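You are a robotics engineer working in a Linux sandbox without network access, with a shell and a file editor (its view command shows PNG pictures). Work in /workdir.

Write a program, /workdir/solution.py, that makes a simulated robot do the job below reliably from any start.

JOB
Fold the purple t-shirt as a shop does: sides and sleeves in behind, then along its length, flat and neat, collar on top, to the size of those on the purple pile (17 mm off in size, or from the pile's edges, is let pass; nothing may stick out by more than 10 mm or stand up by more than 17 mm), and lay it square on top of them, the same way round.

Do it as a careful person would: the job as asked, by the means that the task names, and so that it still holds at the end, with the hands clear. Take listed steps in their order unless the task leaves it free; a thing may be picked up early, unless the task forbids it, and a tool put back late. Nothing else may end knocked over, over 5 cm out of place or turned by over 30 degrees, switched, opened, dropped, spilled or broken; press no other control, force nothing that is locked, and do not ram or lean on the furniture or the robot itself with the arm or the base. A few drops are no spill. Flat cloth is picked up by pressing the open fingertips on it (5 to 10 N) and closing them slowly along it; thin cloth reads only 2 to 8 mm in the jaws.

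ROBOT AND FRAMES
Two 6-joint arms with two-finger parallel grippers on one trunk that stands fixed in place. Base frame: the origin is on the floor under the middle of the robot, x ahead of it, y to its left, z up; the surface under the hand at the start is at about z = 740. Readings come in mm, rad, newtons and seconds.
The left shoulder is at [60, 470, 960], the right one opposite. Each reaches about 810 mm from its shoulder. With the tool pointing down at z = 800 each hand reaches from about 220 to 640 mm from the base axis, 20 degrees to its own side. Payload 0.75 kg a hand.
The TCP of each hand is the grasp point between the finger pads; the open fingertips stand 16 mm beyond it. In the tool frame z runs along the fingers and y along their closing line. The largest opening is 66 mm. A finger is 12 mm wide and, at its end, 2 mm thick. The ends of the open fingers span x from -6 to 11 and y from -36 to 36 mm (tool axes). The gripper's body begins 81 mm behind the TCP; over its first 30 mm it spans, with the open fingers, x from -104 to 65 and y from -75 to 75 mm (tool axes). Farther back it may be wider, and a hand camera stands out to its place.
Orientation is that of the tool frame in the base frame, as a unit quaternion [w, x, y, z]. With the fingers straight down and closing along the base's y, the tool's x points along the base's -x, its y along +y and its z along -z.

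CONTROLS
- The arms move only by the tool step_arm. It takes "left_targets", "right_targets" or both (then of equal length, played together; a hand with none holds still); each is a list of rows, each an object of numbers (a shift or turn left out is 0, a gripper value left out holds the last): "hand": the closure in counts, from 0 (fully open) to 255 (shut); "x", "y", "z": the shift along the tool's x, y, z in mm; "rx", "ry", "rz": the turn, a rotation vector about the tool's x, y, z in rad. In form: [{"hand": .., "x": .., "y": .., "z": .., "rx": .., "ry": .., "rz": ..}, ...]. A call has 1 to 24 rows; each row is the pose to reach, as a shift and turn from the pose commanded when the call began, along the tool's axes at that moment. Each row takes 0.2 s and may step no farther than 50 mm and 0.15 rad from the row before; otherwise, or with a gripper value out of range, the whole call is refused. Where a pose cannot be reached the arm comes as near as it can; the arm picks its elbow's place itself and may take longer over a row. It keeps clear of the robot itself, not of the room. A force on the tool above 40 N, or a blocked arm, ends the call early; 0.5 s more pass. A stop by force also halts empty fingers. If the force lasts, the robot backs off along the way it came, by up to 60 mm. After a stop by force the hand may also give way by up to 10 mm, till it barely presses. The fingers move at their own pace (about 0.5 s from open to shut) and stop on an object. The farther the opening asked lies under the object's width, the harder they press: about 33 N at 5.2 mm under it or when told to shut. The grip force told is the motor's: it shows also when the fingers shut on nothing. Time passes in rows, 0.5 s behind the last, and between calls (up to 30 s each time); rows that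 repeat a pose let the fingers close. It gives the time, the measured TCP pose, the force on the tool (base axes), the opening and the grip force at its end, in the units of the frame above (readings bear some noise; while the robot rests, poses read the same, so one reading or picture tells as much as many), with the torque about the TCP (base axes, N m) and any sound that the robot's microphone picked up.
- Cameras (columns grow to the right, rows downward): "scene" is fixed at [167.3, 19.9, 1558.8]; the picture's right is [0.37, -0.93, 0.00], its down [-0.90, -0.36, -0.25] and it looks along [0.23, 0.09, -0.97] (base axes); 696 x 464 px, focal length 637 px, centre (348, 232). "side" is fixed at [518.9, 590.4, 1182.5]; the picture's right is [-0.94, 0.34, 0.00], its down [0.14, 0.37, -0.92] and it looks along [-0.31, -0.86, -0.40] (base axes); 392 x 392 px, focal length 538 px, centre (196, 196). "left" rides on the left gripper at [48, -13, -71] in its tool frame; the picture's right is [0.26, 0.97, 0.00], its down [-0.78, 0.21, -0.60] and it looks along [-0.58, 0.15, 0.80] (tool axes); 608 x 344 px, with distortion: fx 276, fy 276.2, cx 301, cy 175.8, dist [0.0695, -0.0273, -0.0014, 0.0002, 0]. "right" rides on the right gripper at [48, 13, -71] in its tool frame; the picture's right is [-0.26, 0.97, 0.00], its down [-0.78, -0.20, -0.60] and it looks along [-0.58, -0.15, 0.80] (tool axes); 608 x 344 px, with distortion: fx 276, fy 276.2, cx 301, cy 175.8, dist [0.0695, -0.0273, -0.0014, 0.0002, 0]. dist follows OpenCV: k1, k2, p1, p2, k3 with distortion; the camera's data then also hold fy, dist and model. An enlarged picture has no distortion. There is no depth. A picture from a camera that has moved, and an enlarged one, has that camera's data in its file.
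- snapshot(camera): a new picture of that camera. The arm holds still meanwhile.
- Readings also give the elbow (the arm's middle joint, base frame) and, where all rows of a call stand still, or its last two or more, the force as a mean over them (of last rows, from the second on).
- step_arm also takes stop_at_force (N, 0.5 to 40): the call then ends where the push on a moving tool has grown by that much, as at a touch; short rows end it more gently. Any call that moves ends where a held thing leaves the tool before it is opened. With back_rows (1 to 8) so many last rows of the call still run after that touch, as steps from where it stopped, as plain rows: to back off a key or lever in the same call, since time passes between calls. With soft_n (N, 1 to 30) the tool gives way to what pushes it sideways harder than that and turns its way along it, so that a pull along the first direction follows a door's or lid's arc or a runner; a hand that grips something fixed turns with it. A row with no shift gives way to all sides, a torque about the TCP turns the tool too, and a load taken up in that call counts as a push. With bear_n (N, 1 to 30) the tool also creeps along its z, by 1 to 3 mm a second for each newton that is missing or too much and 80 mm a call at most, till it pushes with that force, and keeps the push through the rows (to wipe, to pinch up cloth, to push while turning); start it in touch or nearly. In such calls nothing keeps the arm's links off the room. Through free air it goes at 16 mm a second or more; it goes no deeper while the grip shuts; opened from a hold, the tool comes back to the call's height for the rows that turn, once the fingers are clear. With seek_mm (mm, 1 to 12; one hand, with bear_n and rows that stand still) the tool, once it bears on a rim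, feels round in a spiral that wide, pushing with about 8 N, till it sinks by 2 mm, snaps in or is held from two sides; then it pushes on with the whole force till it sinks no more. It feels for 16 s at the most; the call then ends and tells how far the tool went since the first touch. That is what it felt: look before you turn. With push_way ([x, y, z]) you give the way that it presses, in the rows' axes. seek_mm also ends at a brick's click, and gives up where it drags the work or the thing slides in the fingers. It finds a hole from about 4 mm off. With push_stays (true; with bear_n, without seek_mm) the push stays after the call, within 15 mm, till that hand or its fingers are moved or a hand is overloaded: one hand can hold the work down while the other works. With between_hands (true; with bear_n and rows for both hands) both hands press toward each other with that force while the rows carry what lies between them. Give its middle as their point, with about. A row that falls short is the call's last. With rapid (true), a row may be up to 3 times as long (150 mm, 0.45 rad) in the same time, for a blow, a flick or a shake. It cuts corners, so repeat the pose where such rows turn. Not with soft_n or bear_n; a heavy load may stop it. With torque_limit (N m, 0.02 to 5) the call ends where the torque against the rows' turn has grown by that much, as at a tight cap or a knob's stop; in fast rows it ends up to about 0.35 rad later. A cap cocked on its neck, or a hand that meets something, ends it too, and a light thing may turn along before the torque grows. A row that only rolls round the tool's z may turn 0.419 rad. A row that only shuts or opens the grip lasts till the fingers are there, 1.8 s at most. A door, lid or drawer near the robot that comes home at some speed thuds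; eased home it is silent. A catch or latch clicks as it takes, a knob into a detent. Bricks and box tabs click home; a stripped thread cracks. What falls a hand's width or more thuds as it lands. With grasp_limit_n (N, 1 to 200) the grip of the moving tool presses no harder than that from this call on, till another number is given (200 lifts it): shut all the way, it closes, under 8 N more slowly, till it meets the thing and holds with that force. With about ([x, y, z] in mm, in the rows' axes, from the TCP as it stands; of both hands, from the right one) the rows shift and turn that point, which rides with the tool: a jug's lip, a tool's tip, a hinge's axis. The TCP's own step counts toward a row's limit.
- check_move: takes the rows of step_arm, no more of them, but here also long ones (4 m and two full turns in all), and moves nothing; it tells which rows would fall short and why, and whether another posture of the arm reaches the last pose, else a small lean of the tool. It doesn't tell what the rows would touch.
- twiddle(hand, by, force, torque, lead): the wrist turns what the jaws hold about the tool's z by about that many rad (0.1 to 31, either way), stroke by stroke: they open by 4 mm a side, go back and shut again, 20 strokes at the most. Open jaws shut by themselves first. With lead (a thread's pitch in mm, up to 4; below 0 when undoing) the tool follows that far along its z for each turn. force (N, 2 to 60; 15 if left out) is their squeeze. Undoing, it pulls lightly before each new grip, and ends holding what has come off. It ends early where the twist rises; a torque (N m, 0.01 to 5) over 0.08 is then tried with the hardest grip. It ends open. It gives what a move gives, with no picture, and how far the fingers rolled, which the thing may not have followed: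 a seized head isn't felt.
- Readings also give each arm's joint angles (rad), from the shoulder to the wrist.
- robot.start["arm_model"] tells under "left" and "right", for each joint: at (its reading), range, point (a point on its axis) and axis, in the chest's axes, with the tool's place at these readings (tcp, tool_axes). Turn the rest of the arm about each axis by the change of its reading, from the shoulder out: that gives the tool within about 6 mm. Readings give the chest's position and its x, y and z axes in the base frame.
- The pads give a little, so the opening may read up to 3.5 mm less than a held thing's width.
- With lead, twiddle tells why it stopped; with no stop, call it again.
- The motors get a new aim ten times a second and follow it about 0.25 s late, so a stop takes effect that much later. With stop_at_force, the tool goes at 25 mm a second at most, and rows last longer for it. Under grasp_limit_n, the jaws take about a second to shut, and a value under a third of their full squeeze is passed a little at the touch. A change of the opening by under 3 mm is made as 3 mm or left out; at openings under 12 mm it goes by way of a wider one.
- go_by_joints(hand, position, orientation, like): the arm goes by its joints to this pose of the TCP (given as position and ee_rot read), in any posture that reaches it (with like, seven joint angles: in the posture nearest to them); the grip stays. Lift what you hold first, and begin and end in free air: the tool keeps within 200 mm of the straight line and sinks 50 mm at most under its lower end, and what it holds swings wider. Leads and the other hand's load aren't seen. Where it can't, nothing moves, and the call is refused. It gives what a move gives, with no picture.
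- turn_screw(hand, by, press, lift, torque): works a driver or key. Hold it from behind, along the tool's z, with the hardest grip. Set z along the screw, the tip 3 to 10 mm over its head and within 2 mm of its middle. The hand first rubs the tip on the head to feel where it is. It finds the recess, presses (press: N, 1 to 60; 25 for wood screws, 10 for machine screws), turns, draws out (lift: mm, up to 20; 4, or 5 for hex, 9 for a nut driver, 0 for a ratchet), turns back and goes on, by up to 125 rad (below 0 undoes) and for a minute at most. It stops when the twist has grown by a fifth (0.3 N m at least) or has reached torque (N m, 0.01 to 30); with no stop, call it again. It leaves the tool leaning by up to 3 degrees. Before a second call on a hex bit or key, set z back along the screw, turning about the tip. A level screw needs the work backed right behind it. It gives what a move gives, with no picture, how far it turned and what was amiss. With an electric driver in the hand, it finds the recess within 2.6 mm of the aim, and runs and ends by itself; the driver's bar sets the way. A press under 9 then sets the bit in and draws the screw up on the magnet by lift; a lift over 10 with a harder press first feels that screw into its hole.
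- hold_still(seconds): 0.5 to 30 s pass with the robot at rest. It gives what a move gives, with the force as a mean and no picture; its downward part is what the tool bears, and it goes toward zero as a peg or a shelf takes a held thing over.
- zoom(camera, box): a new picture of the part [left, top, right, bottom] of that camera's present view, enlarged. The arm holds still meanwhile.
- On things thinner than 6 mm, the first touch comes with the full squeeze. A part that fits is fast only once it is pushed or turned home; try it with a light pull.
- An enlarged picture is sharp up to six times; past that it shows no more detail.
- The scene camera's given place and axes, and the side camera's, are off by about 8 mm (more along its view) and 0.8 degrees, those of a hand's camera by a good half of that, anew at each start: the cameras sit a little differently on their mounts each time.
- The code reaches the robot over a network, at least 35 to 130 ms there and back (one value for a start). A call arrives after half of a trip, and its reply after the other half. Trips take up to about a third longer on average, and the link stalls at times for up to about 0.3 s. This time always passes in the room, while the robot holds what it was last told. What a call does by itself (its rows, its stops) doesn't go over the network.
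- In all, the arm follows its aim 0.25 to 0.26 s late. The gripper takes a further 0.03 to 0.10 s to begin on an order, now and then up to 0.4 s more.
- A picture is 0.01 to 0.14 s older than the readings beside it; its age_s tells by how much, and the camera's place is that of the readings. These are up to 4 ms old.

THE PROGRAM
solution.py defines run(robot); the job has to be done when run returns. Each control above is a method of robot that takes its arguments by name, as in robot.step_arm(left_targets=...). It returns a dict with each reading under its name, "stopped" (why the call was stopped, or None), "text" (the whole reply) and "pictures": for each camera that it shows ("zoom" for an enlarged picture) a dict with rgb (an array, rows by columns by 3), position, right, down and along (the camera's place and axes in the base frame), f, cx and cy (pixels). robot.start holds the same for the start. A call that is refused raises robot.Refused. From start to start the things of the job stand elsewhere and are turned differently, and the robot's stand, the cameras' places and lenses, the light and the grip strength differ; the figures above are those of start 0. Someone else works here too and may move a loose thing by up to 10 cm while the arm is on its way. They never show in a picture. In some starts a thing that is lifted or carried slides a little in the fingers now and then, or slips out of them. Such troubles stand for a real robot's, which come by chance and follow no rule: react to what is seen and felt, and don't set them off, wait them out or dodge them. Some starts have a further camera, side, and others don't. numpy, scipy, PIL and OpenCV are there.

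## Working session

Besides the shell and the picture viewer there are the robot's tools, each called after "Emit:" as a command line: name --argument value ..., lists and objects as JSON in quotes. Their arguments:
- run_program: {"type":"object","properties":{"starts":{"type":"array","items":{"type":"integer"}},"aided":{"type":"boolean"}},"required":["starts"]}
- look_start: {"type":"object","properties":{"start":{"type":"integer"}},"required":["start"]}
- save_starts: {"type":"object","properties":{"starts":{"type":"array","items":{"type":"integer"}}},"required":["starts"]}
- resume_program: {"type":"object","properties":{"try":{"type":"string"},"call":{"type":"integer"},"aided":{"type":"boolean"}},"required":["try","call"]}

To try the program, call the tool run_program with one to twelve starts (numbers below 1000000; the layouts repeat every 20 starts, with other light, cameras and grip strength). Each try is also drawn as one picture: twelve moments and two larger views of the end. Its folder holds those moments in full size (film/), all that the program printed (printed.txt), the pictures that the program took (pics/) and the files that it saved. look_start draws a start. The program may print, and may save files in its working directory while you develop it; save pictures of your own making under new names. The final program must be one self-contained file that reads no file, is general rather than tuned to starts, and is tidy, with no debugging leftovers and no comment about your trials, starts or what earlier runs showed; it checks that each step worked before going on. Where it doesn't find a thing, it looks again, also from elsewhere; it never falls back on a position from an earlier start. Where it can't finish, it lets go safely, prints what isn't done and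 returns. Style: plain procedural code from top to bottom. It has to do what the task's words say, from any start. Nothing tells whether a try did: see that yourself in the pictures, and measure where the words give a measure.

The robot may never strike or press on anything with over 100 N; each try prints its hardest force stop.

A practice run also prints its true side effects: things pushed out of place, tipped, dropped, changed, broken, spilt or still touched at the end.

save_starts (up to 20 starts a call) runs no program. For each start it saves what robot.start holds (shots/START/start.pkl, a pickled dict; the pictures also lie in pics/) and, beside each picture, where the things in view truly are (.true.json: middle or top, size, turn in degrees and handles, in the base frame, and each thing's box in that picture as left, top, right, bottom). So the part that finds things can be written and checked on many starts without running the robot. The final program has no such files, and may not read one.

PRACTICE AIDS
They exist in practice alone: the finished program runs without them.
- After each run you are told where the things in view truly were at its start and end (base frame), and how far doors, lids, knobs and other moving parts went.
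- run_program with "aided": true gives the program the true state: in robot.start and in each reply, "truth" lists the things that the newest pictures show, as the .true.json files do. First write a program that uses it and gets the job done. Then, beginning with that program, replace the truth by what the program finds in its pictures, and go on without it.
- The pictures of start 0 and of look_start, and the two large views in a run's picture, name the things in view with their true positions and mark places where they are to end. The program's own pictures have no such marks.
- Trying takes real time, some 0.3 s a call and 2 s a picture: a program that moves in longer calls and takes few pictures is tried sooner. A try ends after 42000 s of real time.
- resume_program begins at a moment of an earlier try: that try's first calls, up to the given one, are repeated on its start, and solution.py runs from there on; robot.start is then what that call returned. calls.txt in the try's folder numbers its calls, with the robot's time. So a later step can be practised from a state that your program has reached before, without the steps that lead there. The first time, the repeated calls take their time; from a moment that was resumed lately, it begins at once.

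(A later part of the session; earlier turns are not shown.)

```bash
cd /workdir/dev && cat p3_move.py p4_side.py
```

```text
# ---------------------------------------------------------------- moving the arms

AIM = {}     # per hand: the commanded fingertip point, tool rotation and opening
NOW = {}     # the latest readings
MOUNT = {}   # per hand: its camera's place in the tool frame
SCENE = {}   # the scene camera's calibrated place and axes


class Slipped(Failed):
    """The cloth left the jaws."""


def tool_pose(hand):
    """Measured fingertip point and tool rotation."""
    axes = Rot.from_quat(np.roll(NOW[hand + "_ee_rot"], -1)).as_matrix()
    return np.array(NOW[hand + "_position"], float) + TIP * axes[:, 2], axes


def tip_of(hand):
    return tool_pose(hand)[0]


def facing(closing=90.0, tilt=0.0, toward=0.0, roll=0.0, side=1):
    """Tool rotation: jaws closing along an azimuth, fingers leaning by tilt toward an azimuth, then
    rolled about their own axis (degrees). With side -1 it is the mirror image in the base's x-z plane."""
    upright = Rot.from_euler("z", closing - 90, degrees=True).as_matrix() @ np.diag([-1.0, 1, -1])
    lean = Rot.from_rotvec(np.r_[unit(toward - 90), 0] * np.radians(tilt)).as_matrix()
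    mirror = np.diag([1.0, side, 1])
    return mirror @ lean @ upright @ Rot.from_euler("z", roll, degrees=True).as_matrix() @ mirror


def blend(a, b, share):
    return a @ Rot.from_rotvec(Rot.from_matrix(a.T @ b).as_rotvec() * share).as_matrix()


def stretch(hand, tip, axes):
    """Distance of the wrist from the shoulder."""
    return np.linalg.norm(np.array(tip, float) - WRIST * axes[:, 2] - SHOULDER[hand])


def leaning(hand, tip, closing, toward, least=0, side=1, limit=571):
    """The rotation with the least tilt toward the azimuth that reaches the point in comfort."""
    for tilt in range(least, 50):
        axes = facing(closing, tilt, toward, side=side)
        if stretch(hand, tip, axes) < limit:
            break
    return axes


def give(hand, point):
    """Millimetres by which the soft arm yields to one newton there."""
    return (np.linalg.norm(np.array(point[:2]) - SHOULDER[hand][:2]) / 560) ** 2 / 0.9


def plan_rows(ways, step, turn_step):
    """Rows of poses from the commanded ones through the ways, for the hands named in them."""
    last = {hand: AIM[hand] for hand in HANDS if any(hand in way for way in ways)}
    rows = []
    for way in ways:
        goal, count = {}, way.get("rows", 1)
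        for hand, pose in last.items():
            asked = list(way.get(hand, ())) + [None] * 3
            goal[hand] = [old if new is None else new for old, new in zip(pose, asked)]
            goal[hand][0] = np.array(goal[hand][0], float)
            turn = Rot.from_matrix(pose[1].T @ goal[hand][1]).magnitude()
            count = max(count, np.linalg.norm(goal[hand][0] - pose[0]) / step, turn / turn_step)
        count = int(np.ceil(count))
        for share in np.arange(1, count + 1) / count:
            rows.append({hand: [pose[0] + share * (goal[hand][0] - pose[0]),
                                blend(pose[1], goal[hand][1], share), goal[hand][2]] for hand, pose in last.items()})
        last = goal
    return rows


def as_target(hand, pose):
    tip, axes, _ = AIM[hand]
    shift = axes.T @ ((pose[0] - TIP * pose[1][:, 2]) - (tip - TIP * axes[:, 2]))
    turn = Rot.from_matrix(axes.T @ pose[1]).as_rotvec()
    return dict(zip(("x", "y", "z", "rx", "ry", "rz"), map(float, np.r_[shift, turn])),
                hand=int(round(255 * (1 - pose[2] / 66))))


def nearest_row(rows):
    def distance(row):
        return sum(np.linalg.norm(pose[0] - tip_of(hand))
                   + 100 * Rot.from_matrix(pose[1].T @ tool_pose(hand)[1]).magnitude() for hand, pose in row.items())
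    return int(np.argmin([distance(row) for row in rows]))


def move(robot, *ways, step=40.0, retries=2, **options):
    """Plays ways of the form {hand: (fingertip point, rotation, opening), "rows": least number of rows};
    what is left out or None stays as it is. Returns whether a touch ended it, where one was asked for."""
    turn_step = 0.42 if options.get("rapid") else 0.13
    rows = plan_rows(ways, step, turn_step)
    while rows:
        part, rows = rows[:24], rows[24:]
        reply = robot.step_arm(**{hand + "_targets": [as_target(hand, row[hand]) for row in part]
                                  for hand in part[0]}, **options)
        NOW.update(reply)
        if not reply["stopped"]:
            short = "out of reach" in reply["text"]
            AIM.update(part[nearest_row(part)] if short else part[-1])
            trace(part)  #D
            if short and max(np.linalg.norm(pose[0] - AIM[hand][0]) for hand, pose in part[-1].items()) > 25:
                raise Failed("a pose was out of reach")
            continue
        reached = nearest_row(part)
        if "as was asked" in reply["stopped"]:
            for hand, pose in part[reached].items():
                line = part[-1][hand][0] - AIM[hand][0]
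                AIM[hand] = [pose[0] + line * (line @ (tip_of(hand) - pose[0])) / max(line @ line, 1), *pose[1:]]
            trace(part)  #D
            return True
        for hand, pose in part[reached].items():
            AIM[hand] = [*tool_pose(hand), pose[2]]
        trace(part)  #D
        if "left the tool" in reply["stopped"] and not any(holds(hand) for hand in part[0]):
            raise Slipped("the cloth slipped out of the fingers")
        if retries == 0:
            raise Failed("an arm was stopped: " + reply["stopped"])
        retries -= 1
        rows = plan_rows(part[min(reached + 1, len(part) - 1):] + rows, step, turn_step)
    return False


def shifted(hands, shift):
    return {hand: (AIM[hand][0] + shift,) for hand in hands}


def make_up(robot, goals, weights=(1, 1, 0), tolerance=2.5):
    """Makes up for what the soft arms lack to the fingertip points."""
    lack = {hand: np.clip((goal - tip_of(hand)) * weights, -18, 18) for hand, goal in goals.items()}
    if max(np.linalg.norm(v) for v in lack.values()) > tolerance:
        move(robot, {hand: (AIM[hand][0] + v,) for hand, v in lack.items()}, step=15)


def withdraw(robot, hands=HANDS):
    """Takes the hands up and aside, out of the scene camera's view of the shirt."""
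    ways = [{}, {}]
    for hand in hands:
        rest = np.array([280, 310 * SIGN[hand], 950.0])
        tip = AIM[hand][0]
        ways[0][hand] = (np.r_[tip[:2] + 0.2 * (rest - tip)[:2], max(tip[2], 840)],)
        ways[1][hand] = (rest, facing(), 66)
    move(robot, *ways)


def stand_aside(robot, attempt):
    """Takes empty hands to another place, in case they hide something from the scene camera."""
    if all(AIM[hand][2] > 0 for hand in HANDS):
        move(robot, {hand: ([340, (400 + 60 * attempt) * SIGN[hand], 1000], facing()) for hand in HANDS})


def holds(hand):
    return AIM[hand][2] == 0 and NOW[hand + "_finger_gap"] > 0.7


def put_down(robot):
    """Lowers what the hands hold, opens them and takes them clear."""
    for hand in filter(holds, HANDS):
        tip = tip_of(hand)
        if tip[2] > 800:
            move(robot, {hand: ([max(tip[0], 250), *tip[1:]],)})
            move(robot, {hand: ([*AIM[hand][0][:2], 800],)}, step=10, stop_at_force=15)
    move(robot, {**{hand: (AIM[hand][0] + [0, 0, 10], None, max(AIM[hand][2], 30)) for hand in HANDS}, "rows": 3})
    withdraw(robot)


def with_retries(robot, step, *arguments):
    """Does a step. Where the cloth is missed or slips, the hands let go and begin it anew, with a new look."""
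    for _ in range(2):
        try:
            return step(robot, *arguments)
        except Slipped as trouble:
            print(f"Trying again: {trouble}.")
            put_down(robot)
    return step(robot, *arguments)


# ---------------------------------------------------------------- looking

def picture(robot, camera):
    """A new picture, with the camera's place and axes as far as they are calibrated."""
    pic = dict(robot.snapshot(camera=camera)["pictures"][camera])
    u, _, v = np.linalg.svd(np.array([pic["right"], pic["down"], pic["along"]], float).T)
    pic.update(place=np.array(pic["position"], float), axes=u @ v)
    if camera == "scene":
        pic.update(SCENE)
    elif camera in MOUNT:
        tip, axes = tool_pose(camera)
        pic["place"] = tip + axes @ (MOUNT[camera] - [0, 0, TIP])
    return pic


def scene_edges(robot, z):
    return edge_points(picture(robot, "scene"), z)


def calibrate_scene(pic, frame):
    """Finds the scene camera's height and lean from the outline of the flat shirt. Returns the shirt's frame."""
    def camera(step):
        return dict(place=pic["place"] + [0, 0, step[0]],
                    axes=Rot.from_rotvec([*step[1:3], 0], degrees=True).as_matrix() @ pic["axes"])

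    def misfit(step):
        points = to_frame(frame + step[3:], on_plane({**pic, **camera(step)}, pixels, TABLE + 1))
        return np.r_[outline_distance(points, SHIRT) + 0.8, step[:3] * [0.15, 2, 2]]

    pixels = edge_pixels(pic)
    pixels = pixels[np.abs(outline_distance(to_frame(frame, on_plane(pic, pixels, TABLE + 1)), SHIRT)) < 10]
    pixels = pixels[::max(1, len(pixels) // 300)]
    step = least_squares(misfit, np.zeros(6), loss="soft_l1").x
    SCENE.update(camera(step))
    log("scene", step)  #D
    return frame + step[3:]


def fingertip_corners(shade, hand):
    """Pixels of the four inner corners of the open fingertips, which are darker and greyer than all behind them."""
    shade = shade[:, ::SIGN[hand]]
    corners = []
    for (x0, x1, y0, y1), directions in (((130, 260, 50, 170), ((1, -1), (1, 0.27))),
                                         ((340, 470, 100, 230), ((-0.15, -1), (-1, -0.17)))):
        window = cv2.resize(np.ascontiguousarray(shade[y0:y1, x0:x1]), None, fx=4, fy=4, interpolation=cv2.INTER_CUBIC)
        dark = (window <= np.mean(np.percentile(window, [8, 75]))).astype(np.uint8)
        _, labels, stats, _ = cv2.connectedComponentsWithStats(cv2.morphologyEx(dark, cv2.MORPH_OPEN, np.ones((5, 5))))
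        finger = np.argwhere(labels == (1 + stats[1:, 4].argmax() if len(stats) > 1 else 0))[:, ::-1]
        for direction in directions:
            reach = finger @ direction / np.hypot(*direction)
            corners.append([x0, y0] + (finger[reach > reach.max() - 1.5].mean(0) - 1.5) / 4)
    corners = np.array(corners)
    if hand == "right":
        corners[:, 0] = shade.shape[1] - 1 - corners[:, 0]
    return corners


def calibrate_mount(hand, pics):
    """Finds the hand camera's place on its gripper from where it sees the open fingertips (last picture: now)."""
    axes = tool_pose(hand)[1].T @ pics[-1]["axes"]
    tips = np.array([[5.8, -33.1, TIP], [-3.8, -32.9, TIP], [5.8, 33.1, TIP], [-3.8, 32.9, TIP]]) * [1, SIGN[hand], 1]
    nominal = np.array([48, -13 * SIGN[hand], -71.0])
    shades = [shade_of(pic) for pic in pics]
    best, MOUNT[hand] = 4.0, nominal
    for shade in shades + [np.max(shades, 0), np.median(shades, 0)]:
        seen = fingertip_corners(shade, hand)
        fit = least_squares(lambda place: (project(pics[-1], tips, place, axes) - seen).ravel(), nominal)
        if np.abs(fit.fun).max() < best and np.linalg.norm(fit.x - nominal) < 20:
            best, MOUNT[hand] = np.abs(fit.fun).max(), fit.x
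    log("mount", hand, MOUNT[hand], best)  #D


def shirt_outline(creases):
    """Outline of the shirt with the sides folded at the creases {side: line |y|(x)}."""
    halves = []
    for side in (1, -1):
        half = HALF_SHIRT
        if side in creases:
            hem, shoulder = np.polyval(creases[side], [0, SHOULDER_X])
            shoulder_x = np.interp(shoulder, HALF_SHIRT[7:2:-1, 1], HALF_SHIRT[7:2:-1, 0])
            half = np.vstack([(0, hem), (shoulder_x, shoulder), HALF_SHIRT[7:]])
        halves.append(half * [1, side])
    return np.vstack([halves[0], halves[1][-2::-1]])


def locate_shirt(robot, creases, guess=None, part=None):
    """Frame of the shirt (the middle of its hem and the direction of its collar) and the edge points seen."""
    outline = shirt_outline(creases)
    for attempt in range(3):
        pic = picture(robot, "scene")
        if guess is None or attempt:
            guess = search_shape(pic, outline, TABLE + 2, range(-40, 41, 4))
        points = edge_points(pic, TABLE + 2)
        frame = fit_shape(points, outline, guess, part)
        if frame is not None:
            log("shirt", frame)  #D
            return frame, points
        stand_aside(robot, attempt)
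    raise Failed("the shirt was not found")


def shirt_corners(points, frame, side):
    """Corner of the hem and of the sleeve on that side: as seen, or else where the frame puts them."""
    corners = []
    for corner, direction in ((HEM_CORNER, 135), (SLEEVE_CORNER, 75)):
        expected = to_base(frame, corner * [1, side])
        seen = corner_near(points, expected, frame[2] + side * direction, 40)
        corners.append(expected if seen is None else seen)
    return corners


def survey(robot):
    """Finds the shirt and ties the scene camera to the hands, which look at the sleeves from close by."""
    pics = {hand: [robot.start["pictures"][hand]] for hand in HANDS if hand in robot.start["pictures"]}
    withdraw(robot)
    for hand in HANDS:
        pics.setdefault(hand, []).append(picture(robot, hand))
    frame, _ = locate_shirt(robot, {})
    frame = calibrate_scene(picture(robot, "scene"), frame)
    expected = {hand: to_base(frame, SLEEVE_CORNER * [1, side]) for hand, side in SIGN.items()}
    for height in (850, 785):
        way = {}
        for hand, corner in expected.items():
            tip = np.r_[corner - [12, 8 * SIGN[hand]], height]
            way[hand] = (tip, leaning(hand, tip, 90, -20, side=SIGN[hand]))
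        move(robot, way)
        for hand in HANDS:
            pics[hand].append(picture(robot, hand))
    found = {}
    for hand in HANDS:
        calibrate_mount(hand, pics[hand])
        corner = corner_near(edge_points(picture(robot, hand)), expected[hand], frame[2] + 75 * SIGN[hand], 55)
        found[hand] = expected[hand] if corner is None else corner
    turn = np.clip(bearing(found["left"] - found["right"]) - bearing(expected["left"] - expected["right"]), -3, 3)
    shift = sum(found.values()) / 2 - to_base([0, 0, turn], sum(expected.values()) / 2)
    tie = np.r_[shift, turn]
    SCENE.update(place=np.r_[to_base(tie, SCENE["place"][:2]), SCENE["place"][2]],
                 axes=Rot.from_euler("z", turn, degrees=True).as_matrix() @ SCENE["axes"])
    log("survey", *found.values(), to_base(tie, frame[:2]), frame[2] + turn)  #D
    withdraw(robot)
    return np.r_[to_base(tie, frame[:2]), frame[2] + turn]

# ---------------------------------------------------------------- folding the sides in

HEM_X = 244.0        # nearest that an upright hand may come to the robot's trunk
PINCH_Y = 74.0       # a hem corner this far across is in reach of the other side's upright hand
FOLD_AT = {-1: (244.0, -33.0), 1: (250.0, 17.0)}   # where the middle of the hem lies while that side is folded


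def slide(robot, hand, point, shift, closing):
    """Presses the open fingertips on the shirt and slides it over the table."""
    way = shift / np.linalg.norm(shift)
    far = max((point, point + shift), key=lambda p: np.linalg.norm(p - SHOULDER[hand][:2]))
    outward = bearing(far - SHOULDER[hand][:2])
    if np.linalg.norm(far - SHOULDER[hand][:2]) > 565:
        closing = outward + 90
    axes = leaning(hand, [*far, TABLE - 6], closing % 180, outward)
    move(robot, {hand: ([*point, 800], axes, 66)}, {hand: ([*point, 762],)},
         {hand: ([*point, TABLE + 3 - 8 * give(hand, point)],), "rows": 3})
    start = tip_of(hand)
    move(robot, shifted([hand], np.r_[shift + 18 * way, 0]), step=22)
    make_up(robot, {hand: start + np.r_[shift + 3 * way, 0]}, tolerance=7)
    move(robot, shifted([hand], np.r_[-12 * way, 30]), shifted([hand], np.r_[-20 * way, 90]))
    withdraw(robot, [hand])


def pinch(robot, grips, least_gap=0.7):
    """Pinches up the cloth at its edge: one fingertip on the cloth, the other on the table beside it.
    A grip has the place on the edge, a function that finds it among edge points, the closing azimuth (outward),
    depth and axes. Returns how far from where it was expected each hand found its place."""
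    def middle(grip, place):
        return place + unit(grip["outward"]) * (5 - grip["depth"] / 2)

    offsets = {}
    move(robot, *[{hand: ([*middle(g, g["place"]), z], g["axes"], 66) for hand, g in grips.items()} for z in (815, 768)])
    for attempt in range(3):
        found = {hand: g["find"](edge_points(picture(robot, hand))) for hand, g in grips.items()}
        if any(place is None for place in found.values()):
            raise Slipped("the shirt's edge was not where it seemed to be")
        offsets = {**{hand: found[hand] - g["place"] for hand, g in grips.items()}, **offsets}
        spots = {hand: middle(g, found[hand]) for hand, g in grips.items()}
        move(robot, {**{hand: ([*spots[hand], 756], None, g["depth"] + 10) for hand, g in grips.items()}, "rows": 3})
        move(robot, {**{hand: ([*(AIM[hand][0][:2] + spot - tip_of(hand)[:2]), TABLE - 11 * give(hand, spot)],)
                        for hand, spot in spots.items()}, "rows": 3})
        lack = {hand: 4 + (8 + 2 * attempt) * give(hand, spot) - (tip_of(hand) - AIM[hand][0])[2] for hand, spot in spots.items()}
        lack = {hand: min(mm, 10) if mm > 0 else min(mm + 4, 0) for hand, mm in lack.items()}
        if max(map(abs, lack.values())) > 1.5:
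            move(robot, {hand: (AIM[hand][0] - [0, 0, mm],) for hand, mm in lack.items()})
        move(robot, {**{hand: (AIM[hand][0] - np.r_[unit(g["outward"]) * (g["depth"] / 4 + 1.5), 0], None, 0)
                        for hand, g in grips.items()}, "rows": 4}, {"rows": 2}, grasp_limit_n=30)
        grips = {hand: {**g, "depth": g["depth"] + 3} for hand, g in grips.items()
                 if NOW[hand + "_finger_gap"] < (0.7 if attempt else least_gap)}
        if not grips:
            return offsets
        log("again", *grips)  #D
        move(robot, {**{hand: (AIM[hand][0] + [0, 0, 10], None, g["depth"] + 10) for hand, g in grips.items()}, "rows": 3},
             {hand: ([*middle(g, found[hand]), 790], None, 66) for hand, g in grips.items()},
             {hand: ([*middle(g, found[hand]), 768],) for hand, g in grips.items()})
    raise Slipped("a pinch came up empty")


def let_go(robot, hands, way):
    """Opens the jaws a little and takes them off the cloth, along the way and up."""
    near, far = {}, {}
    for hand in hands:
        tip, axes, _ = AIM[hand]
        near[hand] = (tip + np.r_[3 * way, 12], None, 24)
        clear = tip + np.r_[12 * way, 80]
        inward = (SHOULDER[hand] - clear) * [1, 1, 0]
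        far[hand] = (clear + inward / np.linalg.norm(inward) * np.clip(stretch(hand, clear, axes) - 574, 0, 30),)
    move(robot, {**near, "rows": 2}, {**far, "rows": 3})


def bring_in_reach(robot, frame, creases, side):
    """Slides the shirt until the hand from the other side can pinch this side's hem corner.
    Returns the shirt's frame and the corners of its hem and sleeve on this side."""
    for slides in range(4):
        frame, points = locate_shirt(robot, creases, frame)
        corners = shirt_corners(points, frame, side)
        shift = np.array([HEM_X, side * PINCH_Y]) - corners[0]
        if (-24 < shift[0] < 12 and -10 < side * shift[1] < 40) or slides == 3:
            return frame, corners
        shift = [max(shift[0], min(shift[0] + 15, 0)), shift[1] - 5 * side * bool(creases)] * np.ones(2)
        if creases:
            flap = to_base(frame, [225, side * (50 - np.polyval(creases[-side], 225))])
            slide(robot, HANDS[side > 0], flap, shift, 90 + frame[2])
        else:
            slide(robot, HANDS[side > 0], to_base(frame, [235, 0]) + 135 * shift / np.linalg.norm(shift), shift, bearing(shift))
        frame = frame + [*shift, 0]
        mark(robot, "slid")  #D


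def flap_ways(lifts, shares):
    """Ways along arches; each lift has its two ends (fingertip points), the rotations there and a relative height."""
    ways = []
    for share in shares:
        done, way = (1 - np.cos(np.pi * share)) / 2, {}
        for hand, (start, end, first, last, height) in lifts.items():
            span = np.linalg.norm((end - start)[:2])
            rise = min(height * span / 2 * np.sin(np.pi * share), 8 + 1.3 * span * done)
            way[hand] = (start + done * (end - start) + [0, 0, rise], blend(first, last, done))
        ways.append(way)
    return ways


def fold_side(robot, frame, creases, side, wanted):
    """Folds one side with its sleeve onto the back, along the wanted line |y|(x). The hand of that side
    takes the sleeve, the other one the hem. Returns the shirt's frame and the crease as they came out."""
    sleeve, hem = HANDS[::side]
    mirror = np.array([1, side])
    frame, corners = bring_in_reach(robot, frame, creases, side)
    turn = side * frame[2]
    grips = {hem: dict(place=corners[0], find=lambda points: corner_near(points, corners[0], side * (135 + turn)),
                       outward=side * (120 + turn), depth=25, axes=facing(120 + turn, side=side)),
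             sleeve: dict(place=corners[1], find=lambda points: corner_near(points, corners[1], side * (75 + turn)),
                          outward=side * (75 + turn), depth=16,
                          axes=leaning(sleeve, [*corners[1], 730], 75 + turn, turn - 15, side=side))}
    offsets = pinch(robot, grips)
    held = {hem: HEM_CORNER - 23 * unit(120), sleeve: SLEEVE_CORNER - 14 * unit(75)}

    # Draw the shirt toward this side, from where both hands reach the whole way over.
    frame = np.array([FOLD_AT[side][0], FOLD_AT[side][1] - 7 * side, 1.1 * side])
    starts = {hand: np.r_[to_base(frame, held[hand] * mirror) + 0.7 * offsets[hand], 750] for hand in grips}
    starts[sleeve][0] += 6
    starts[hem][0] = max(starts[hem][0], FOLD_AT[side][0] + 7)
    log('starts', *starts.values())  #D
    first = {hem: leaning(hem, starts[hem], 95, 95, side=side), sleeve: facing(75, 22, 72, side=side)}
    move(robot, {hand: ([*tip_of(hand)[:2], 750],) for hand in grips},
         {hand: (starts[hand], first[hand]) for hand in grips}, step=28)
    make_up(robot, starts)
    if not all(holds(hand) for hand in grips):
        raise Slipped("the cloth slipped out of the fingers")
    beside_flap = lambda points: side * points[:, 1] < 55
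    frame, _ = locate_shirt(robot, creases, frame, beside_flap)
    mark(robot, "dragged")  #D

    ends = {}
    for hand, spare, z in ((hem, 0, 759), (sleeve, 12.5, 764 if creases else 760)):
        x, y = held[hand]
        now = tip_of(hand)[:2]
        across = side * (2 * (np.polyval(wanted, x) + spare) - y) - to_frame(frame, now - 0.5 * offsets[hand])[1]
        ends[hand] = np.r_[now + across * unit(frame[2] + 90) + abs(across) * wanted[0] * 0.7 * unit(frame[2]), z]
    last = {hem: leaning(hem, ends[hem], 85, 93, least=25, side=side),
            sleeve: leaning(sleeve, ends[sleeve], 85, -32, least=15, side=side)}
    lifts = {hand: (starts[hand] - [0, 0, 4], ends[hand], first[hand], last[hand], height)
             for hand, height in ((hem, 0.85), (sleeve, 0.75))}
    ways = flap_ways(lifts, np.arange(13) / 12)
    move(robot, *ways[1:], step=30)
    if not all(holds(hand) for hand in grips):
        move(robot, *ways[-2::-1], step=30)
        raise Slipped("the cloth slipped out of the fingers")
    mark(robot, "fixed")  #D
    let_go(robot, grips, np.array([0, -side]))
    withdraw(robot)
    frame, points = locate_shirt(robot, creases, frame, beside_flap)
    crease = side_line(points, frame, side, (10, 420))
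    mark(robot, "side")  #D
    if crease is None or abs(np.polyval(crease - wanted, 150)) > 25:
        raise Failed("a side did not stay folded")
    log("folded", np.polyval(crease, [0, 215, 430]), np.polyval(wanted, [0, 215, 430]))  #D
    return frame, crease
```

```bash
cd /workdir/dev && cat p5_len.py p6_look.py
```

```text
# ---------------------------------------------------------------- folding it along its length

STRIP = 439.0        # from the hem to the collar's tips, once the sides are folded in
HEM_DEPTH = 38.0     # how far the inner finger stands on the cloth when the hem is pinched
HEM_HELD = 29.0      # how far from the hem's edge the jaws then hold it
DRAWN_TO = 150.0     # the hem is drawn this near, over the robot's trunk, to bring the collar in reach


def hem_grip(frame, half, side):
    """A pinch on the hem, in the middle of that side's flap; the hand leans outward to make room for the other."""
    def find(points):
        edge = side_line(points, frame, side, (8, 70), (half - 24, half + 24))
        if edge is None:
            return None
        y = np.polyval(edge, 30) - 27
        x = end_of(points[side * to_frame(frame, points)[:, 1] > 0], frame, (-26, 26), (y - 14, y + 14))
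        log("hem", side, x, y, half - 27)  #D
        return None if x is None else to_base(frame, [x, side * y])

    closing = 150 + side * frame[2]
    return dict(place=to_base(frame, [0, side * (half - 27)]), find=find, outward=side * closing, depth=HEM_DEPTH,
                axes=facing(closing, 30, closing + 90, side=side))


def hem_axes(turn, side, forward):
    """Rotation of a hand that carries the hem, its wrist tipped toward the collar by so many degrees."""
    return (Rot.from_euler("yz", [forward, turn], degrees=True).as_matrix()
            @ facing(175, 30 + forward / 3, 265, side=side))


def locate_strip(robot, frame, creases):
    """Frame (the middle of the hem) and half width at the hem of the shirt with its sides folded in."""
    frame, points = locate_shirt(robot, creases, frame)
    seen = middle_line(points, frame, (30, 400))
    hem = seen and end_of(points, seen[0], (-40, 50), (0, 75))
    if hem is None:
        raise Failed("the sides do not lie folded in")
    frame, half = seen
    log("strip", frame, np.polyval(half, [0, 215, 430]) * 2, hem)  #D
    return np.r_[to_base(frame, [hem, 0]), frame[2]], np.polyval(half, 30)


def fold_length(robot, frame, creases, length, offset):
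    """Takes the hem with both hands, draws the shirt closer and lays the hem behind the collar, offset to one side.
    Returns about where the packet lies: its middle and the direction of its collar."""
    frame, half = locate_strip(robot, frame, creases)
    offsets = pinch(robot, {hand: hem_grip(frame, half, side) for hand, side in SIGN.items()}, 3.0)
    held = {hand: to_frame(frame, tip_of(hand)[:2] - offsets[hand]) for hand in HANDS}
    log("held", *held.values(), *offsets.values())  #D
    short = np.clip(2 * (length + 10) - STRIP, 8, 45)
    free = (STRIP - short) / 2 + 4 - HEM_HELD
    apex = TABLE + 0.87 * free

    def way(x, z, forward):
        sideways = offset * max(forward, 0) / 15
        return {hand: ([*(to_base(frame, [x, held[hand][1] + 6 * side + sideways]) + 0.7 * offsets[hand]), z],
                       hem_axes(frame[2], side, forward)) for hand, side in SIGN.items()}

    back = to_frame(frame, [DRAWN_TO, frame[1]])[0]
    move(robot, shifted(HANDS, [6, 0, 35]), way(HEM_HELD + 10, TABLE + 0.7 * free, -5), way(0, apex - 10, -5), step=30)
    move(robot, way(back, apex, -5), step=30)
    mark(robot, "drawn")  #D
    points = scene_edges(robot, TABLE + 5)
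    expected = back + STRIP - 0.53 * free
    collar = collar_of(points, frame, expected, 60) or expected
    frame = (middle_line(points, frame, (collar - 170, collar - 35)) or [frame])[0]
    collar = collar_of(points, frame, collar) or collar
    log("drawn", frame, collar, expected, len(points))  #D

    end = collar - short - HEM_HELD
    foot = end - free
    move(robot, way(foot, apex, 0), step=30)
    move(robot, *[way(foot + share * free, TABLE + 22 + height * (apex - TABLE - 22), 15 * share)
                  for share, height in ((0.25, 0.92), (0.55, 0.64), (0.8, 0.32), (1, 0))], step=25)
    make_up(robot, {hand: pose[0] for hand, pose in way(end, TABLE + 22, 15).items()}, (1, 1, 1), tolerance=4)
    move(robot, {**{hand: (AIM[hand][0] + [0, 0, 3], None, 24) for hand in HANDS}, "rows": 2})
    move(robot, way(end + 25, AIM["left"][0][2] + 6, 6), way(end + 15, 850, 0), step=20)
    withdraw(robot)
    return np.r_[to_base(frame, [collar - length / 2, 0]), frame[2]]


def locate_packet(robot, guess, length):
    """Frame and size of the folded shirt on the table."""
    box = np.array([(-1, -1), (-1, 1), (1, 1), (1, -1)]) * [length / 2, 90]
    for attempt in range(3):
        pic = picture(robot, "scene")
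        if attempt:
            guess = search_shape(pic, box, TABLE + 8, guess[2] + np.arange(-24, 25, 4), around=guess[:2])
        found = measure_packet(edge_points(pic, TABLE + 8), guess, length)
        if found:
            mark(robot, "packet")  #D
            log("packet", *found)  #D
            return found
        stand_aside(robot, attempt)
    raise Failed("the fold along the length did not come out")


def press_crease(robot, packet, size):
    """Sets the springy fold along the length by pressing the open fingertips on it, from end to end."""
    for hand, side in SIGN.items():
        for across in (size[1] / 2 - 27, 21):
            spot = to_base(packet, [9 - size[0] / 2, side * across])
            axes = leaning(hand, [*spot, TABLE], 90 + packet[2], bearing(spot - SHOULDER[hand][:2]))
            move(robot, {hand: ([*spot, 805], axes, 32)}, {hand: ([*spot, 785],)},
                 {hand: ([*spot, TABLE + 4 - 9 * give(hand, spot)],), "rows": 3}, {"rows": 1},
                 {hand: ([*spot, 805],), "rows": 2})
        withdraw(robot, [hand])


# ---------------------------------------------------------------- finding the pile

PILE_TOP = 782.0
PILE_EDGE = 774.0   # height of the rounded edges of the pile's top shirt
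MODEL = {}          # per hand: the arm's model
OFFSETS = {}        # per hand: how far its joints and its camera's mount are turned from their readings


def posture(hand, angles):
    """The joints' axes (directions and points), the fingertip point and the tool rotation at these joint readings."""
    model = MODEL[hand]
    turn, shift, lines = np.array(NOW["chest axes"], float).T, np.array(NOW["chest position"], float), []
    for axis, point, at, angle in zip(model["axis"], model["point"], model["at"], angles):
        axis, point = turn @ axis / max(np.linalg.norm(axis), 1e-9), turn @ point + shift
        lines.append((axis, point))
        step = Rot.from_rotvec(axis * (angle - at)).as_matrix()
        turn, shift = step @ turn, point + step @ (shift - point)
    axes = turn @ np.array(model["tool_axes"]).T
    directions, points = np.moveaxis(lines, 0, 1)
    tip = turn @ model["tcp"] + shift + TIP * axes[:, 2]
    return dict(tip=tip, tool=axes, turns=directions, shifts=np.cross(directions, tip - points))


def aim_for(hand, tip, axes):
    """The pose to command so that the fingers truly come to this one."""
    angles = np.array(NOW[hand + "_joint angles"], float)
    for _ in range(15):
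        arm = posture(hand, angles)
        miss = np.r_[tip - arm["tip"], WRIST * Rot.from_matrix(axes @ arm["tool"].T).as_rotvec()]
        effect = np.c_[arm["shifts"], WRIST * arm["turns"]]
        step = np.linalg.solve(effect @ effect.T + 400 * np.eye(7), effect @ miss)
        angles += step / max(1, np.abs(step).max() / 0.35)
    offsets = OFFSETS[hand][:7]
    return tip - offsets @ arm["shifts"], Rot.from_rotvec(-offsets @ arm["turns"]).as_matrix() @ axes


def corrected(pic, offsets):
    """The hand camera's picture with the place and axes that follow from the offsets."""
    turn = Rot.from_rotvec(offsets[:7] @ pic["turns"] + pic["axes"] @ offsets[7:]).as_matrix()
    place = pic["tip"] + offsets[:7] @ pic["shifts"] + turn @ (pic["place"] - pic["tip"])
    return {**pic, "place": place, "axes": turn @ pic["axes"]}


def finger_mask(pic, hand):
    """Mask of the open fingers, with a margin, in a picture of their hand's camera."""
    mask = np.zeros(pic["rgb"].shape[:2], np.uint8)
    finger = np.array([(x, y, z) for z, xs, ys in ((TIP + 1, (-5, 7), (32, 36)), (-42, (-22, 18), (32, 54)))
                       for x in xs for y in ys])
    for side in (1, -1):
        corners = project(pic, finger * [1, side, 1], MOUNT[hand], pic["tool"].T @ pic["axes"])
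        cv2.fillConvexPoly(mask, cv2.convexHull(corners.astype(np.int32)), 1)
    return cv2.dilate(mask, np.ones((7, 7)))


def pile_in(pic, side):
    """The largest patch of cloth on that side that has the size of a folded shirt:
    the pixels of its outline and print, and its rough frame. None if there is none."""
    purple, wood = colour_masks(pic, darkest=18)
    wood[pic["fingers"] > 0] = 0
    _, labels, stats, _ = cv2.connectedComponentsWithStats(purple)
    for label in 1 + np.argsort(-stats[1:, 4])[:4]:
        contours = cv2.findContours((labels == label).astype(np.uint8), cv2.RETR_LIST, cv2.CHAIN_APPROX_NONE)[0]
        px = np.vstack(contours).reshape(-1, 2)
        middle, size, turn = cv2.minAreaRect(on_plane(pic, px, PILE_EDGE).astype(np.float32))
        if side * middle[1] > 250 and 130 < min(size) and max(size) < 300:
            return on_table_border(px, wood, 3), np.r_[middle, (turn + 45) % 90 - 45]
    return None


def measure_packet(points, frame, length=None):
    """Frame (middle and direction of the collar) and size of a folded shirt from its edge points; None if unseen.
    Where its length is given, the collar need not be in view."""
    for _ in range(2):
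        seen = middle_line(points, frame, (-85, 70))
        if seen is None:
            return None
        frame, half = seen
        fold, collar = end_of(points, frame, (-150, -95), (0, 65), 35), collar_of(points, frame, 112)
        if fold is None or (collar is None and length is None):
            return None
        collar = fold + length if collar is None else collar
        middle = (fold + collar) / 2
        frame = np.r_[to_base(frame, [middle, 0]), frame[2]]
    return frame, np.array([collar - fold, 2 * np.polyval(half, middle)])


def look_at(robot, place, side, toward=180, tilt=25, height=320):
    """A picture from the hand on that side, taken from nearly straight above the place."""
    hand = HANDS[side < 0]
    axes = facing(toward - 105, tilt, toward, side=side)
    sight = axes @ [-0.49, 0.125 * side, 0.87]
    lead = sight[:2] / -sight[2] * height
    lead *= min(1, 75 / np.linalg.norm(lead))
    tip = np.r_[place[:2] - lead, PILE_TOP + height] - axes @ (MOUNT[hand] - [0, 0, TIP])
    move(robot, {hand: (tip, axes, 66)})
    pic = {**picture(robot, hand), **posture(hand, NOW[hand + "_joint angles"])}
    return {**pic, "fingers": finger_mask(pic, hand)}


def fit_offsets(pics, piles):
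    """The offsets with which the pictures, taken in unlike postures, agree on the pile."""
    spread = np.radians([0.01, 0.6, 0.01, 0.6, 2.5, 2.5, 2.5, 0.4, 0.4, 0.4])
    box = np.array([(-100, -85), (-100, 85), (100, 85), (100, -85)])
    boxes = [project(pic, np.c_[to_base(frame, box), [PILE_EDGE] * 4], pic["place"], pic["axes"])
             for pic, (_, frame) in zip(pics, piles)]

    def roughly(x):
        places = np.array([on_plane(corrected(pic, x * spread), px, PILE_EDGE) for pic, px in zip(pics, boxes)])
        return np.r_[(places - places.mean(0)).ravel() / 4, x]

    def finely(x):
        first, *others = [on_plane(corrected(pic, x * spread), px, PILE_EDGE + 2) for pic, (px, _) in zip(pics, piles)]
        apart = cKDTree(first).query(np.vstack([points[::max(1, len(points) // 150)] for points in others]))[0]
        return np.r_[apart * 100 / np.sqrt(first.var(0).sum()), 3 * x]

    x = least_squares(roughly, np.zeros(10), loss="soft_l1").x
    for scale in (5, 2):
        x = least_squares(finely, x, bounds=(-6, 6), loss="cauchy", f_scale=scale, max_nfev=25).x
    log("fit", np.degrees(x * spread), np.median(finely(x)[:-10]))  #D
    return x * spread


def measure_pile(pic, side, higher=0):
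    """Frame and size of the pile, grown higher by so much, in a picture from above; None if it is not wholly seen."""
    pic = corrected(pic, OFFSETS[HANDS[side < 0]])
    seen = pile_in(pic, side)
    return seen and measure_packet(on_plane(pic, seen[0], PILE_EDGE + higher), seen[1])


def find_pile(robot):
    """Looks for the pile on both sides of the shirt, then from several postures, which also tells how far
    that hand truly is from its readings. Returns the pile's frame, its shirts' size and its side."""
    for side, x, y in ((1, 370, 455), (1, 440, 340), (1, 370, 600), (-1, 310, 400)):
        hand = HANDS[side < 0]
        pics = [look_at(robot, np.array([x, side * y]), side, tilt=22, height=365)]
        seen = pile_in(pics[0], side)
        if seen is not None:
            rough = seen[1]
            across = 90 + side * rough[2]
            for view in ((180, 25, 320), (180, 30, 250), (across, 30, 290), (across, 58, 290), (across, 58, 230)):
                pics.append(look_at(robot, rough, side, *view))
            pics = [pic for pic in pics[1:] + pics[:1] if pile_in(pic, side)]
            OFFSETS[hand] = fit_offsets(pics, [pile_in(pic, side) for pic in pics])
            found = measure_pile(pics[0], side) if len(pics) > 3 else None
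            if found:
                log("pile", *found, len(pics))  #D
                withdraw(robot, [hand])
                return *found, side
        withdraw(robot, [hand])
    raise Failed("the pile was not found")


def pile_again(robot, pile, side):
    """The pile's frame and side now; if it is not where it was, it is looked for anew."""
    found = measure_pile(look_at(robot, pile, side), side)
    log("again", *(found or []))  #D
    if found is None or np.abs(found[0] - pile).max() > 6:
        pile, _, side = find_pile(robot)
    withdraw(robot)
    return pile, side
```

```bash
cd /workdir/dev && cat p6_pile.py p7_run.py var.py dbg.py insp.py keys.py | cut -c1-220
```

```text
# ---------------------------------------------------------------- laying it on the pile

SCOOP_TILT, SCOOP_OPENING = 58.0, 56.0
SCOOP_DEPTH = 48.0   # how far the lower finger goes in under the packet's edge
SCOOP_X = 11.0       # how far from the packet's middle, toward the collar, its weight is balanced


def lower_finger(axes, opening):
    """From between the fingertips to the lower one."""
    return -np.sign(axes[2, 1]) * axes[:, 1] * (opening / 2 + 1)


def page_axes(turn, tilt, side):
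    """Rotation of the hand that holds the packet's side edge, from a tilt of -58 on the table to +62 on the pile."""
    across = 90 + side * turn
    return facing(across, tilt, across, side=side) @ Rot.from_euler("y", -10, degrees=True).as_matrix()


def take_packet(robot, guess, length, side):
    """The hand on the pile's side slides its lower finger under that edge of the packet, while the other one
    holds the packet down, and shuts. Returns the packet's frame and size, and the held point in that frame."""
    hand, other = HANDS[::side]
    packet, size = locate_packet(robot, guess, length)
    axes = page_axes(packet[2], -SCOOP_TILT, side)
    inward, sideways = unit(bearing(axes[:, 2])), unit(bearing(axes[:, 2]) + 90)
    goal = to_base(packet, [SCOOP_X, side * (size[1] / 2 - SCOOP_DEPTH)])

    def lower_tip():
        return tip_of(hand) + lower_finger(tool_pose(hand)[1], SCOOP_OPENING)

    # Feel for the table beside the packet: a true touch bends the lower finger, which the opening shows.
    beside = goal - (SCOOP_DEPTH + 30) * inward
    move(robot, *[{hand: (np.r_[beside, z] - lower_finger(axes, SCOOP_OPENING), axes, SCOOP_OPENING)}
                  for z in (820, 775, 760)])
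    free_gap = NOW[hand + "_finger_gap"]
    for _ in range(5):
        move(robot, shifted([hand], [0, 0, -25]), step=5, stop_at_force=8)
        if NOW[hand + "_finger_gap"] < free_gap - 0.25:
            break
    else:
        raise Slipped("the table was not felt")
    upper = 2 * tip_of(hand) - lower_tip()
    seen = fingertip_in(picture(robot, "scene"), upper + [0, 0, TABLE + 1 - lower_tip()[2]], bearing(inward))
    error = (aim_for(hand, upper, axes)[0] - upper)[:2] if seen is None else upper[:2] - seen
    log("error", error, lower_tip(), seen is None)  #D
    goal = goal + error

    spot = to_base(packet, [SCOOP_X, -25 * side])
    outward = bearing(spot - SHOULDER[other][:2])
    move(robot, {other: ([*spot, 830], leaning(other, [*spot, TABLE], (outward + 90) % 180, outward), 40)},
         {other: ([*spot, 785],)}, {other: ([*spot, TABLE + 6],), "rows": 3})

    # The finger only skims the table, and moves from side to side so that the cloth does not cling to it.
    edge = AIM[hand][0] + np.r_[goal - (SCOOP_DEPTH + 6) * inward - lower_tip()[:2], 0]
    ways = []
    for k in range(1, 10):
        shift = (SCOOP_DEPTH + 6) * k / 9 * inward + 20 * (-1) ** k * (k < 9) * sideways
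        ways.append({hand: (edge + np.r_[shift, np.interp(k / 9, [0.3, 0.8], [0, 4])],), "rows": 2})
    move(robot, {hand: (edge,), "rows": 4})
    move(robot, *ways)
    make_up(robot, {hand: tip_of(hand) + np.r_[goal - lower_tip()[:2], 0]}, tolerance=4)
    log("scoop", to_frame([*goal, bearing(inward)], lower_tip()[:2]), lower_tip()[2])  #D
    mark(robot, "under")  #D
    move(robot, {hand: ([*(lower_tip()[:2] + 2 * inward), tip_of(hand)[2] - 4], None, 0), "rows": 4}, {"rows": 2},
         grasp_limit_n=30)
    if NOW[hand + "_finger_gap"] < 3:
        draw_out(robot, hand)
        raise Slipped("the fingers did not get under the cloth")
    held = to_frame(packet, tip_of(hand)[:2] - error) + [0, 8 * side]
    log("held", held, size, NOW[hand + "_finger_gap"])  #D
    withdraw(robot, [other])
    mark(robot, "scooped")  #D
    return packet, size, held


def draw_out(robot, hand):
    """Lifts the upper finger off the cloth and draws the lower one out from under it."""
    opening = V("loose", 22)
    move(robot, {hand: (AIM[hand][0] - lower_finger(AIM[hand][1], opening - 6), None, opening), "rows": 3})
    back = -unit(bearing(AIM[hand][1][:, 2]))
    move(robot, shifted([hand], np.r_[80 * back, 4]), shifted([hand], np.r_[95 * back, 60]), step=18)


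def turn_onto_pile(robot, guess, length, pile, side):
    """Draws the packet across the pile by its edge and turns it back like a page, so that its front comes up.
    It trails flat behind the hand and passes the upright quickly, so that the flaps in it do not drop;
    it comes back slowly, so that it does not pull the pile along."""
    hand = HANDS[side < 0]
    packet, size, held = take_packet(robot, guess, length, side)
    hanging, half = abs(held[1]) + size[1] / 2, size[1] / 2
    pile = np.r_[to_base(pile, [-1, -2 * side]), pile[2]]

    def way(across, height, tilt, rows=1):
        tip = np.r_[to_base(pile, [held[0], side * across]), PILE_TOP + height]
        while stretch(hand, tip, page_axes(pile[2], tilt, side)) > 571 and abs(tilt) > 2:
            tilt -= np.sign(tilt)
        return {hand: aim_for(hand, tip, page_axes(pile[2], tilt, side)), "rows": rows}

    low, over, top = 78, half + V("over", 105), hanging - (PILE_TOP - TABLE) + V("top", 3)
    slow, slower = V("slow", 1), V("slower", 2)
    tilts = V("tilts", (6, 24, 38, 50, 60))
    move(robot, {hand: ([*(tip_of(hand)[:2] + [0, 40 * side]), TABLE + low], page_axes(packet[2], -50, side))},
         way(-half - 40, low - 33, -50), way(-half + 20, low - 15, -50, slow), way(half - 60, low, -45, slow),
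         way(half + 15, low, -35, slow), way(over - 25, low, -16), way(over, top, tilts[0]), way(over - 55, top, tilts[1]),
         way(half - 15, top, tilts[2], slower), way(half - 75, low - 8, tilts[3], 2), way(half - hanging + 14, 48, tilts[4], 2),
         way(half - hanging, 24, 62), step=85, rapid=True)
    if not holds(hand):
        raise Slipped("the shirt slipped out of the fingers")
    end = np.r_[to_base(pile, held * [1, -1]), PILE_TOP + 24]
    make_up(robot, {hand: aim_for(hand, end, AIM[hand][1])[0]}, (1, 1, 1), tolerance=3.5)
    state(robot, "laid")  #D
    draw_out(robot, hand)
    state(robot, "out")  #D
    return size


def pat_down(robot, pile, size, side):
    """Presses flat what the grip has raised."""
    hand = HANDS[side < 0]
    for x in V("pats", (0, 65)):
        axes = page_axes(pile[2], 66, side)
        spot = to_base(pile, [x, side * (48 - size[1] / 2)])
        up, down = (aim_for(hand, np.r_[spot, PILE_TOP + z], axes) for z in (62, 0))
        move(robot, {hand: (*up, 0)}, {hand: down, "rows": 5}, {"rows": 1}, {hand: up, "rows": 3})
        state(robot, f"pat {x}")  #D
    move(robot, shifted([hand], [0, 0, 40]))
    for x, y in ((-100, 60), (-100, -60), (-100, 0), (60, 50), (0, 60)):
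        spot = to_base(pile, [x, side * y])
        axes = facing(90 + pile[2], 28 if spot[0] < 330 else 0, 180)
        up, down = (aim_for(hand, np.r_[spot, PILE_TOP + z], axes) for z in (65, 2))
        try:  #D
            move(robot, {hand: (*up, 32)}, {hand: down, "rows": 5}, {"rows": 1}, {hand: up, "rows": 3})
        except Failed: log("unreachable"); move(robot, shifted([hand], [30, 0, 40]))  #D
        state(robot, f"tip {x} {y}")  #D


def check_pile(robot, pile, size, side):
    """Looks at the pile from above, and whether the table is clear of the shirt."""
    hand = HANDS[side < 0]
    move(robot, {hand: ([*AIM[hand][0][:2], 900],)})
    found = measure_pile(look_at(robot, pile, side), side, 15)
    withdraw(robot)
    purple = np.argwhere(colour_masks(pic := picture(robot, "scene"))[0])[:, ::-1]
    stray = np.abs(to_frame(pile, on_plane(pic, purple, PILE_TOP))) > size / 2 + 45
    log("check", *(found or []), stray.any(1).sum())  #D
    if found is None or stray.any(1).sum() > 300:
        raise Failed("the shirt does not lie neatly on the pile")
    off = np.abs(to_frame(pile, found[0][:2])) + np.abs(found[1] - size) / 2
    if off.max() > 17:
        raise Failed(f"the shirt lies about {off.max():.0f} mm off the pile's edges")


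# ---------------------------------------------------------------- the job

def run(robot):
    NOW.update(robot.start)
    MODEL.update(robot.start["arm_model"])
    for hand in HANDS:
        AIM[hand] = [*tool_pose(hand), 66]
    to_do = ["folding the sides in", "folding the shirt along its length", "laying it square on the pile"]
    try:
        frame = survey(robot)
        pile, size, side = find_pile(robot)

        # The pile's rounded edges make its shirts look smaller than they are. The hem is folded a little
        # narrower than the shoulders, so that it stays hidden behind them.
        length, width = size = size + [4, 7]
        taper = V("taper", 12) / SHOULDER_X
        wanted = np.array([taper, width / 2 - taper * (SHOULDER_X - 95)])
        creases = {}
        frame, creases[-1] = with_retries(robot, fold_side, frame, creases, -1, wanted)
        frame, creases[1] = with_retries(robot, fold_side, frame, creases, 1, 2 * wanted - creases[-1])
        to_do.pop(0)

        packet = with_retries(robot, fold_length, frame, creases, length - 4, V("offset", 5) * side)
        packet, made = locate_packet(robot, packet, length - 4)
        press_crease(robot, packet, made)
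        to_do.pop(0)

        pile, side = pile_again(robot, pile, side)
        made = with_retries(robot, turn_onto_pile, packet, length, pile, side)
        inspect(robot, pile, "before")  #D
        pat_down(robot, pile, made, side)
        inspect(robot, pile, "after")  #D
        check_pile(robot, pile, size, side)
        print("The shirt lies folded on the pile.")
    except (Failed, robot.Refused) as trouble:
        log("FAILED", traceback.format_exc())  #D
        print(f"Not done: {', '.join(to_do)} ({trouble}).")
        try:
            put_down(robot)
        except (Failed, robot.Refused):
            print("The hands could not be taken clear.")
VARIANTS = {'r': dict(tilts=(8, 32, 62, 66, 64))}

import pickle, sys, traceback
DRY = False
LOG = []
OUT = open("out.txt", "w")
VAR = {}
def V(name, default): return VAR.get(name, default)
def fmt(a):
    if isinstance(a, str): return a
    try: return str(np.round(np.array(a, float), 1).tolist())
    except Exception: return str(a)
def log(*a): print(*map(fmt, a), file=OUT, flush=True)
def trace(part):
    who = [f.name for f in traceback.extract_stack()[:-2] if f.name not in ('<module>', 'run', '_run')][-2:]
    o = f"  t={NOW['time']:.1f} {'>'.join(who)}"
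    for h in part[0]:
        o += f" | {h[0]} {fmt(tip_of(h))} e={fmt(tip_of(h)-part[-1][h][0])} F={np.round(NOW[h+'_ft_force']).astype(int).tolist()} g={NOW[h+'_finger_gap']}"
    if NOW['stopped'] and 'as was asked' in NOW['stopped']: o += ' TOUCH'
    elif NOW['stopped']: o += ' STOP ' + NOW['stopped'][:90]; print('STOP', NOW['time'], who, NOW['stopped'][:70])
    if 'out of reach' in NOW['text']: o += ' SHORT ' + str([v for k, v in NOW.items() if 'out of reach' in k])[:200]; print('SHORT', NOW['time'], who)
    print(o, file=OUT, flush=True)
class Wrap:
    def __init__(s, r): s.r = r; s.start = r.start; s.Refused = r.Refused; s.tag = ''; s.truth = r.start.get('truth', [])
    def __getattr__(s, n):
        def f(**k):
            r = getattr(s.r, n)(**k); s.truth = r.get('truth', s.truth)
            tag = s.tag or [x.name for x in traceback.extract_stack()[:-1] if x.name not in ('picture', '_picture', 'scene_edges', '<dictcomp>')][-1]
            LOG.append((tag, dict(r), {h: list(AIM[h]) for h in AIM})); return r
        return f
_picture = picture
def picture(robot, camera):
    p = _picture(robot, camera)
    if LOG: LOG[-1][1]['pictures'] = {camera: p}
    return p
def mark(robot, tag, *hands, scene=True):
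    robot.tag = tag
    cams = list(hands) + (['side'] if scene and V('side', 0) else []) + (['scene'] if scene else [])
    for c in cams:
        p = picture(robot, c); LOG[-1][1]['pictures'] = {c: p}
    robot.tag = ''
    t = [t for t in robot.truth if t['name'] == 'purple t-shirt']
    if t and scene: log('#' + tag, 'own', [c[:2] for c in t[0]['own_corners']], 'neck', t[0]['neck'], 'top', t[0]['top_z'], 'c', t[0]['centre'], 'corners', [c[:2] for c in t[0]['corners']])
PILES = {2:(455,488,21),19:(457,440,15),0:(380,494,31),1:(449,488,2),3:(357,418,-18),4:(319,380,22),5:(416,475,-28),6:(321,401,-4),7:(378,486,19),8:(398,431,-3),9:(361,522,15),10:(385,513,8),11:(330,419,31),12:(360,439,-
def top_z(robot): return [t['top_z'] for t in robot.truth if t['name'] == 'purple t-shirt']
def state(robot, tag):
    if not robot.truth: return
    if not any(t['name'].startswith('folded') for t in robot.truth): log('#' + tag, 'top', top_z(robot)); return
    p = [t for t in robot.truth if t['name'].startswith('folded') and t['centre'][2] > 760]
    log('#' + tag, 'top', top_z(robot), 'pile', *[[*t['centre'], t['yaw']] for t in p])
def true_pile(robot): return np.array(PILES[VAR['start']], float)
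_run = run
def run(robot):
    VAR['start'] = which(robot)
    VAR.update(VARIANTS.get(VAR['start'], {}))
    try: _run(Wrap(robot))
    except Failed as e: print('FAILED', e); log('FAILED', traceback.format_exc())
    finally:
        if not DRY: pickle.dump(LOG, open('log.pkl', 'wb'))


def inspect(robot, pile, tag):
    """Debug: view from above."""
    move(robot, {"left": ([*AIM["left"][0][:2], max(AIM["left"][0][2], 900)],)})
    keep = list(AIM["left"])
    look_at(robot, pile + [0, -12, 0], 1, 180, 22, 350); mark(robot, tag, "left", scene=False); state(robot, tag)
    if tag == "before": move(robot, {"left": keep})
KEYS={(316.1, 156.6, 1028.2): 0, (475.1, 289.2, 966.3): 1, (268.6, 107.2, 1067.9): 2, (318.3, 153.7, 1055.6): 3, (319.5, 150.6, 1058.3): 4, (383.4, 164.9, 987.9): 5, (360.5, 209.5, 1055.3): 6, (321.5, 147.3, 1058.6): 7, 
def which(robot):
    p=np.array(robot.start['left_position'])
    k,s=min(KEYS.items(),key=lambda kv:np.linalg.norm(np.array(kv[0])-p))
    return s if np.linalg.norm(np.array(k)-p)<1 else -1
```

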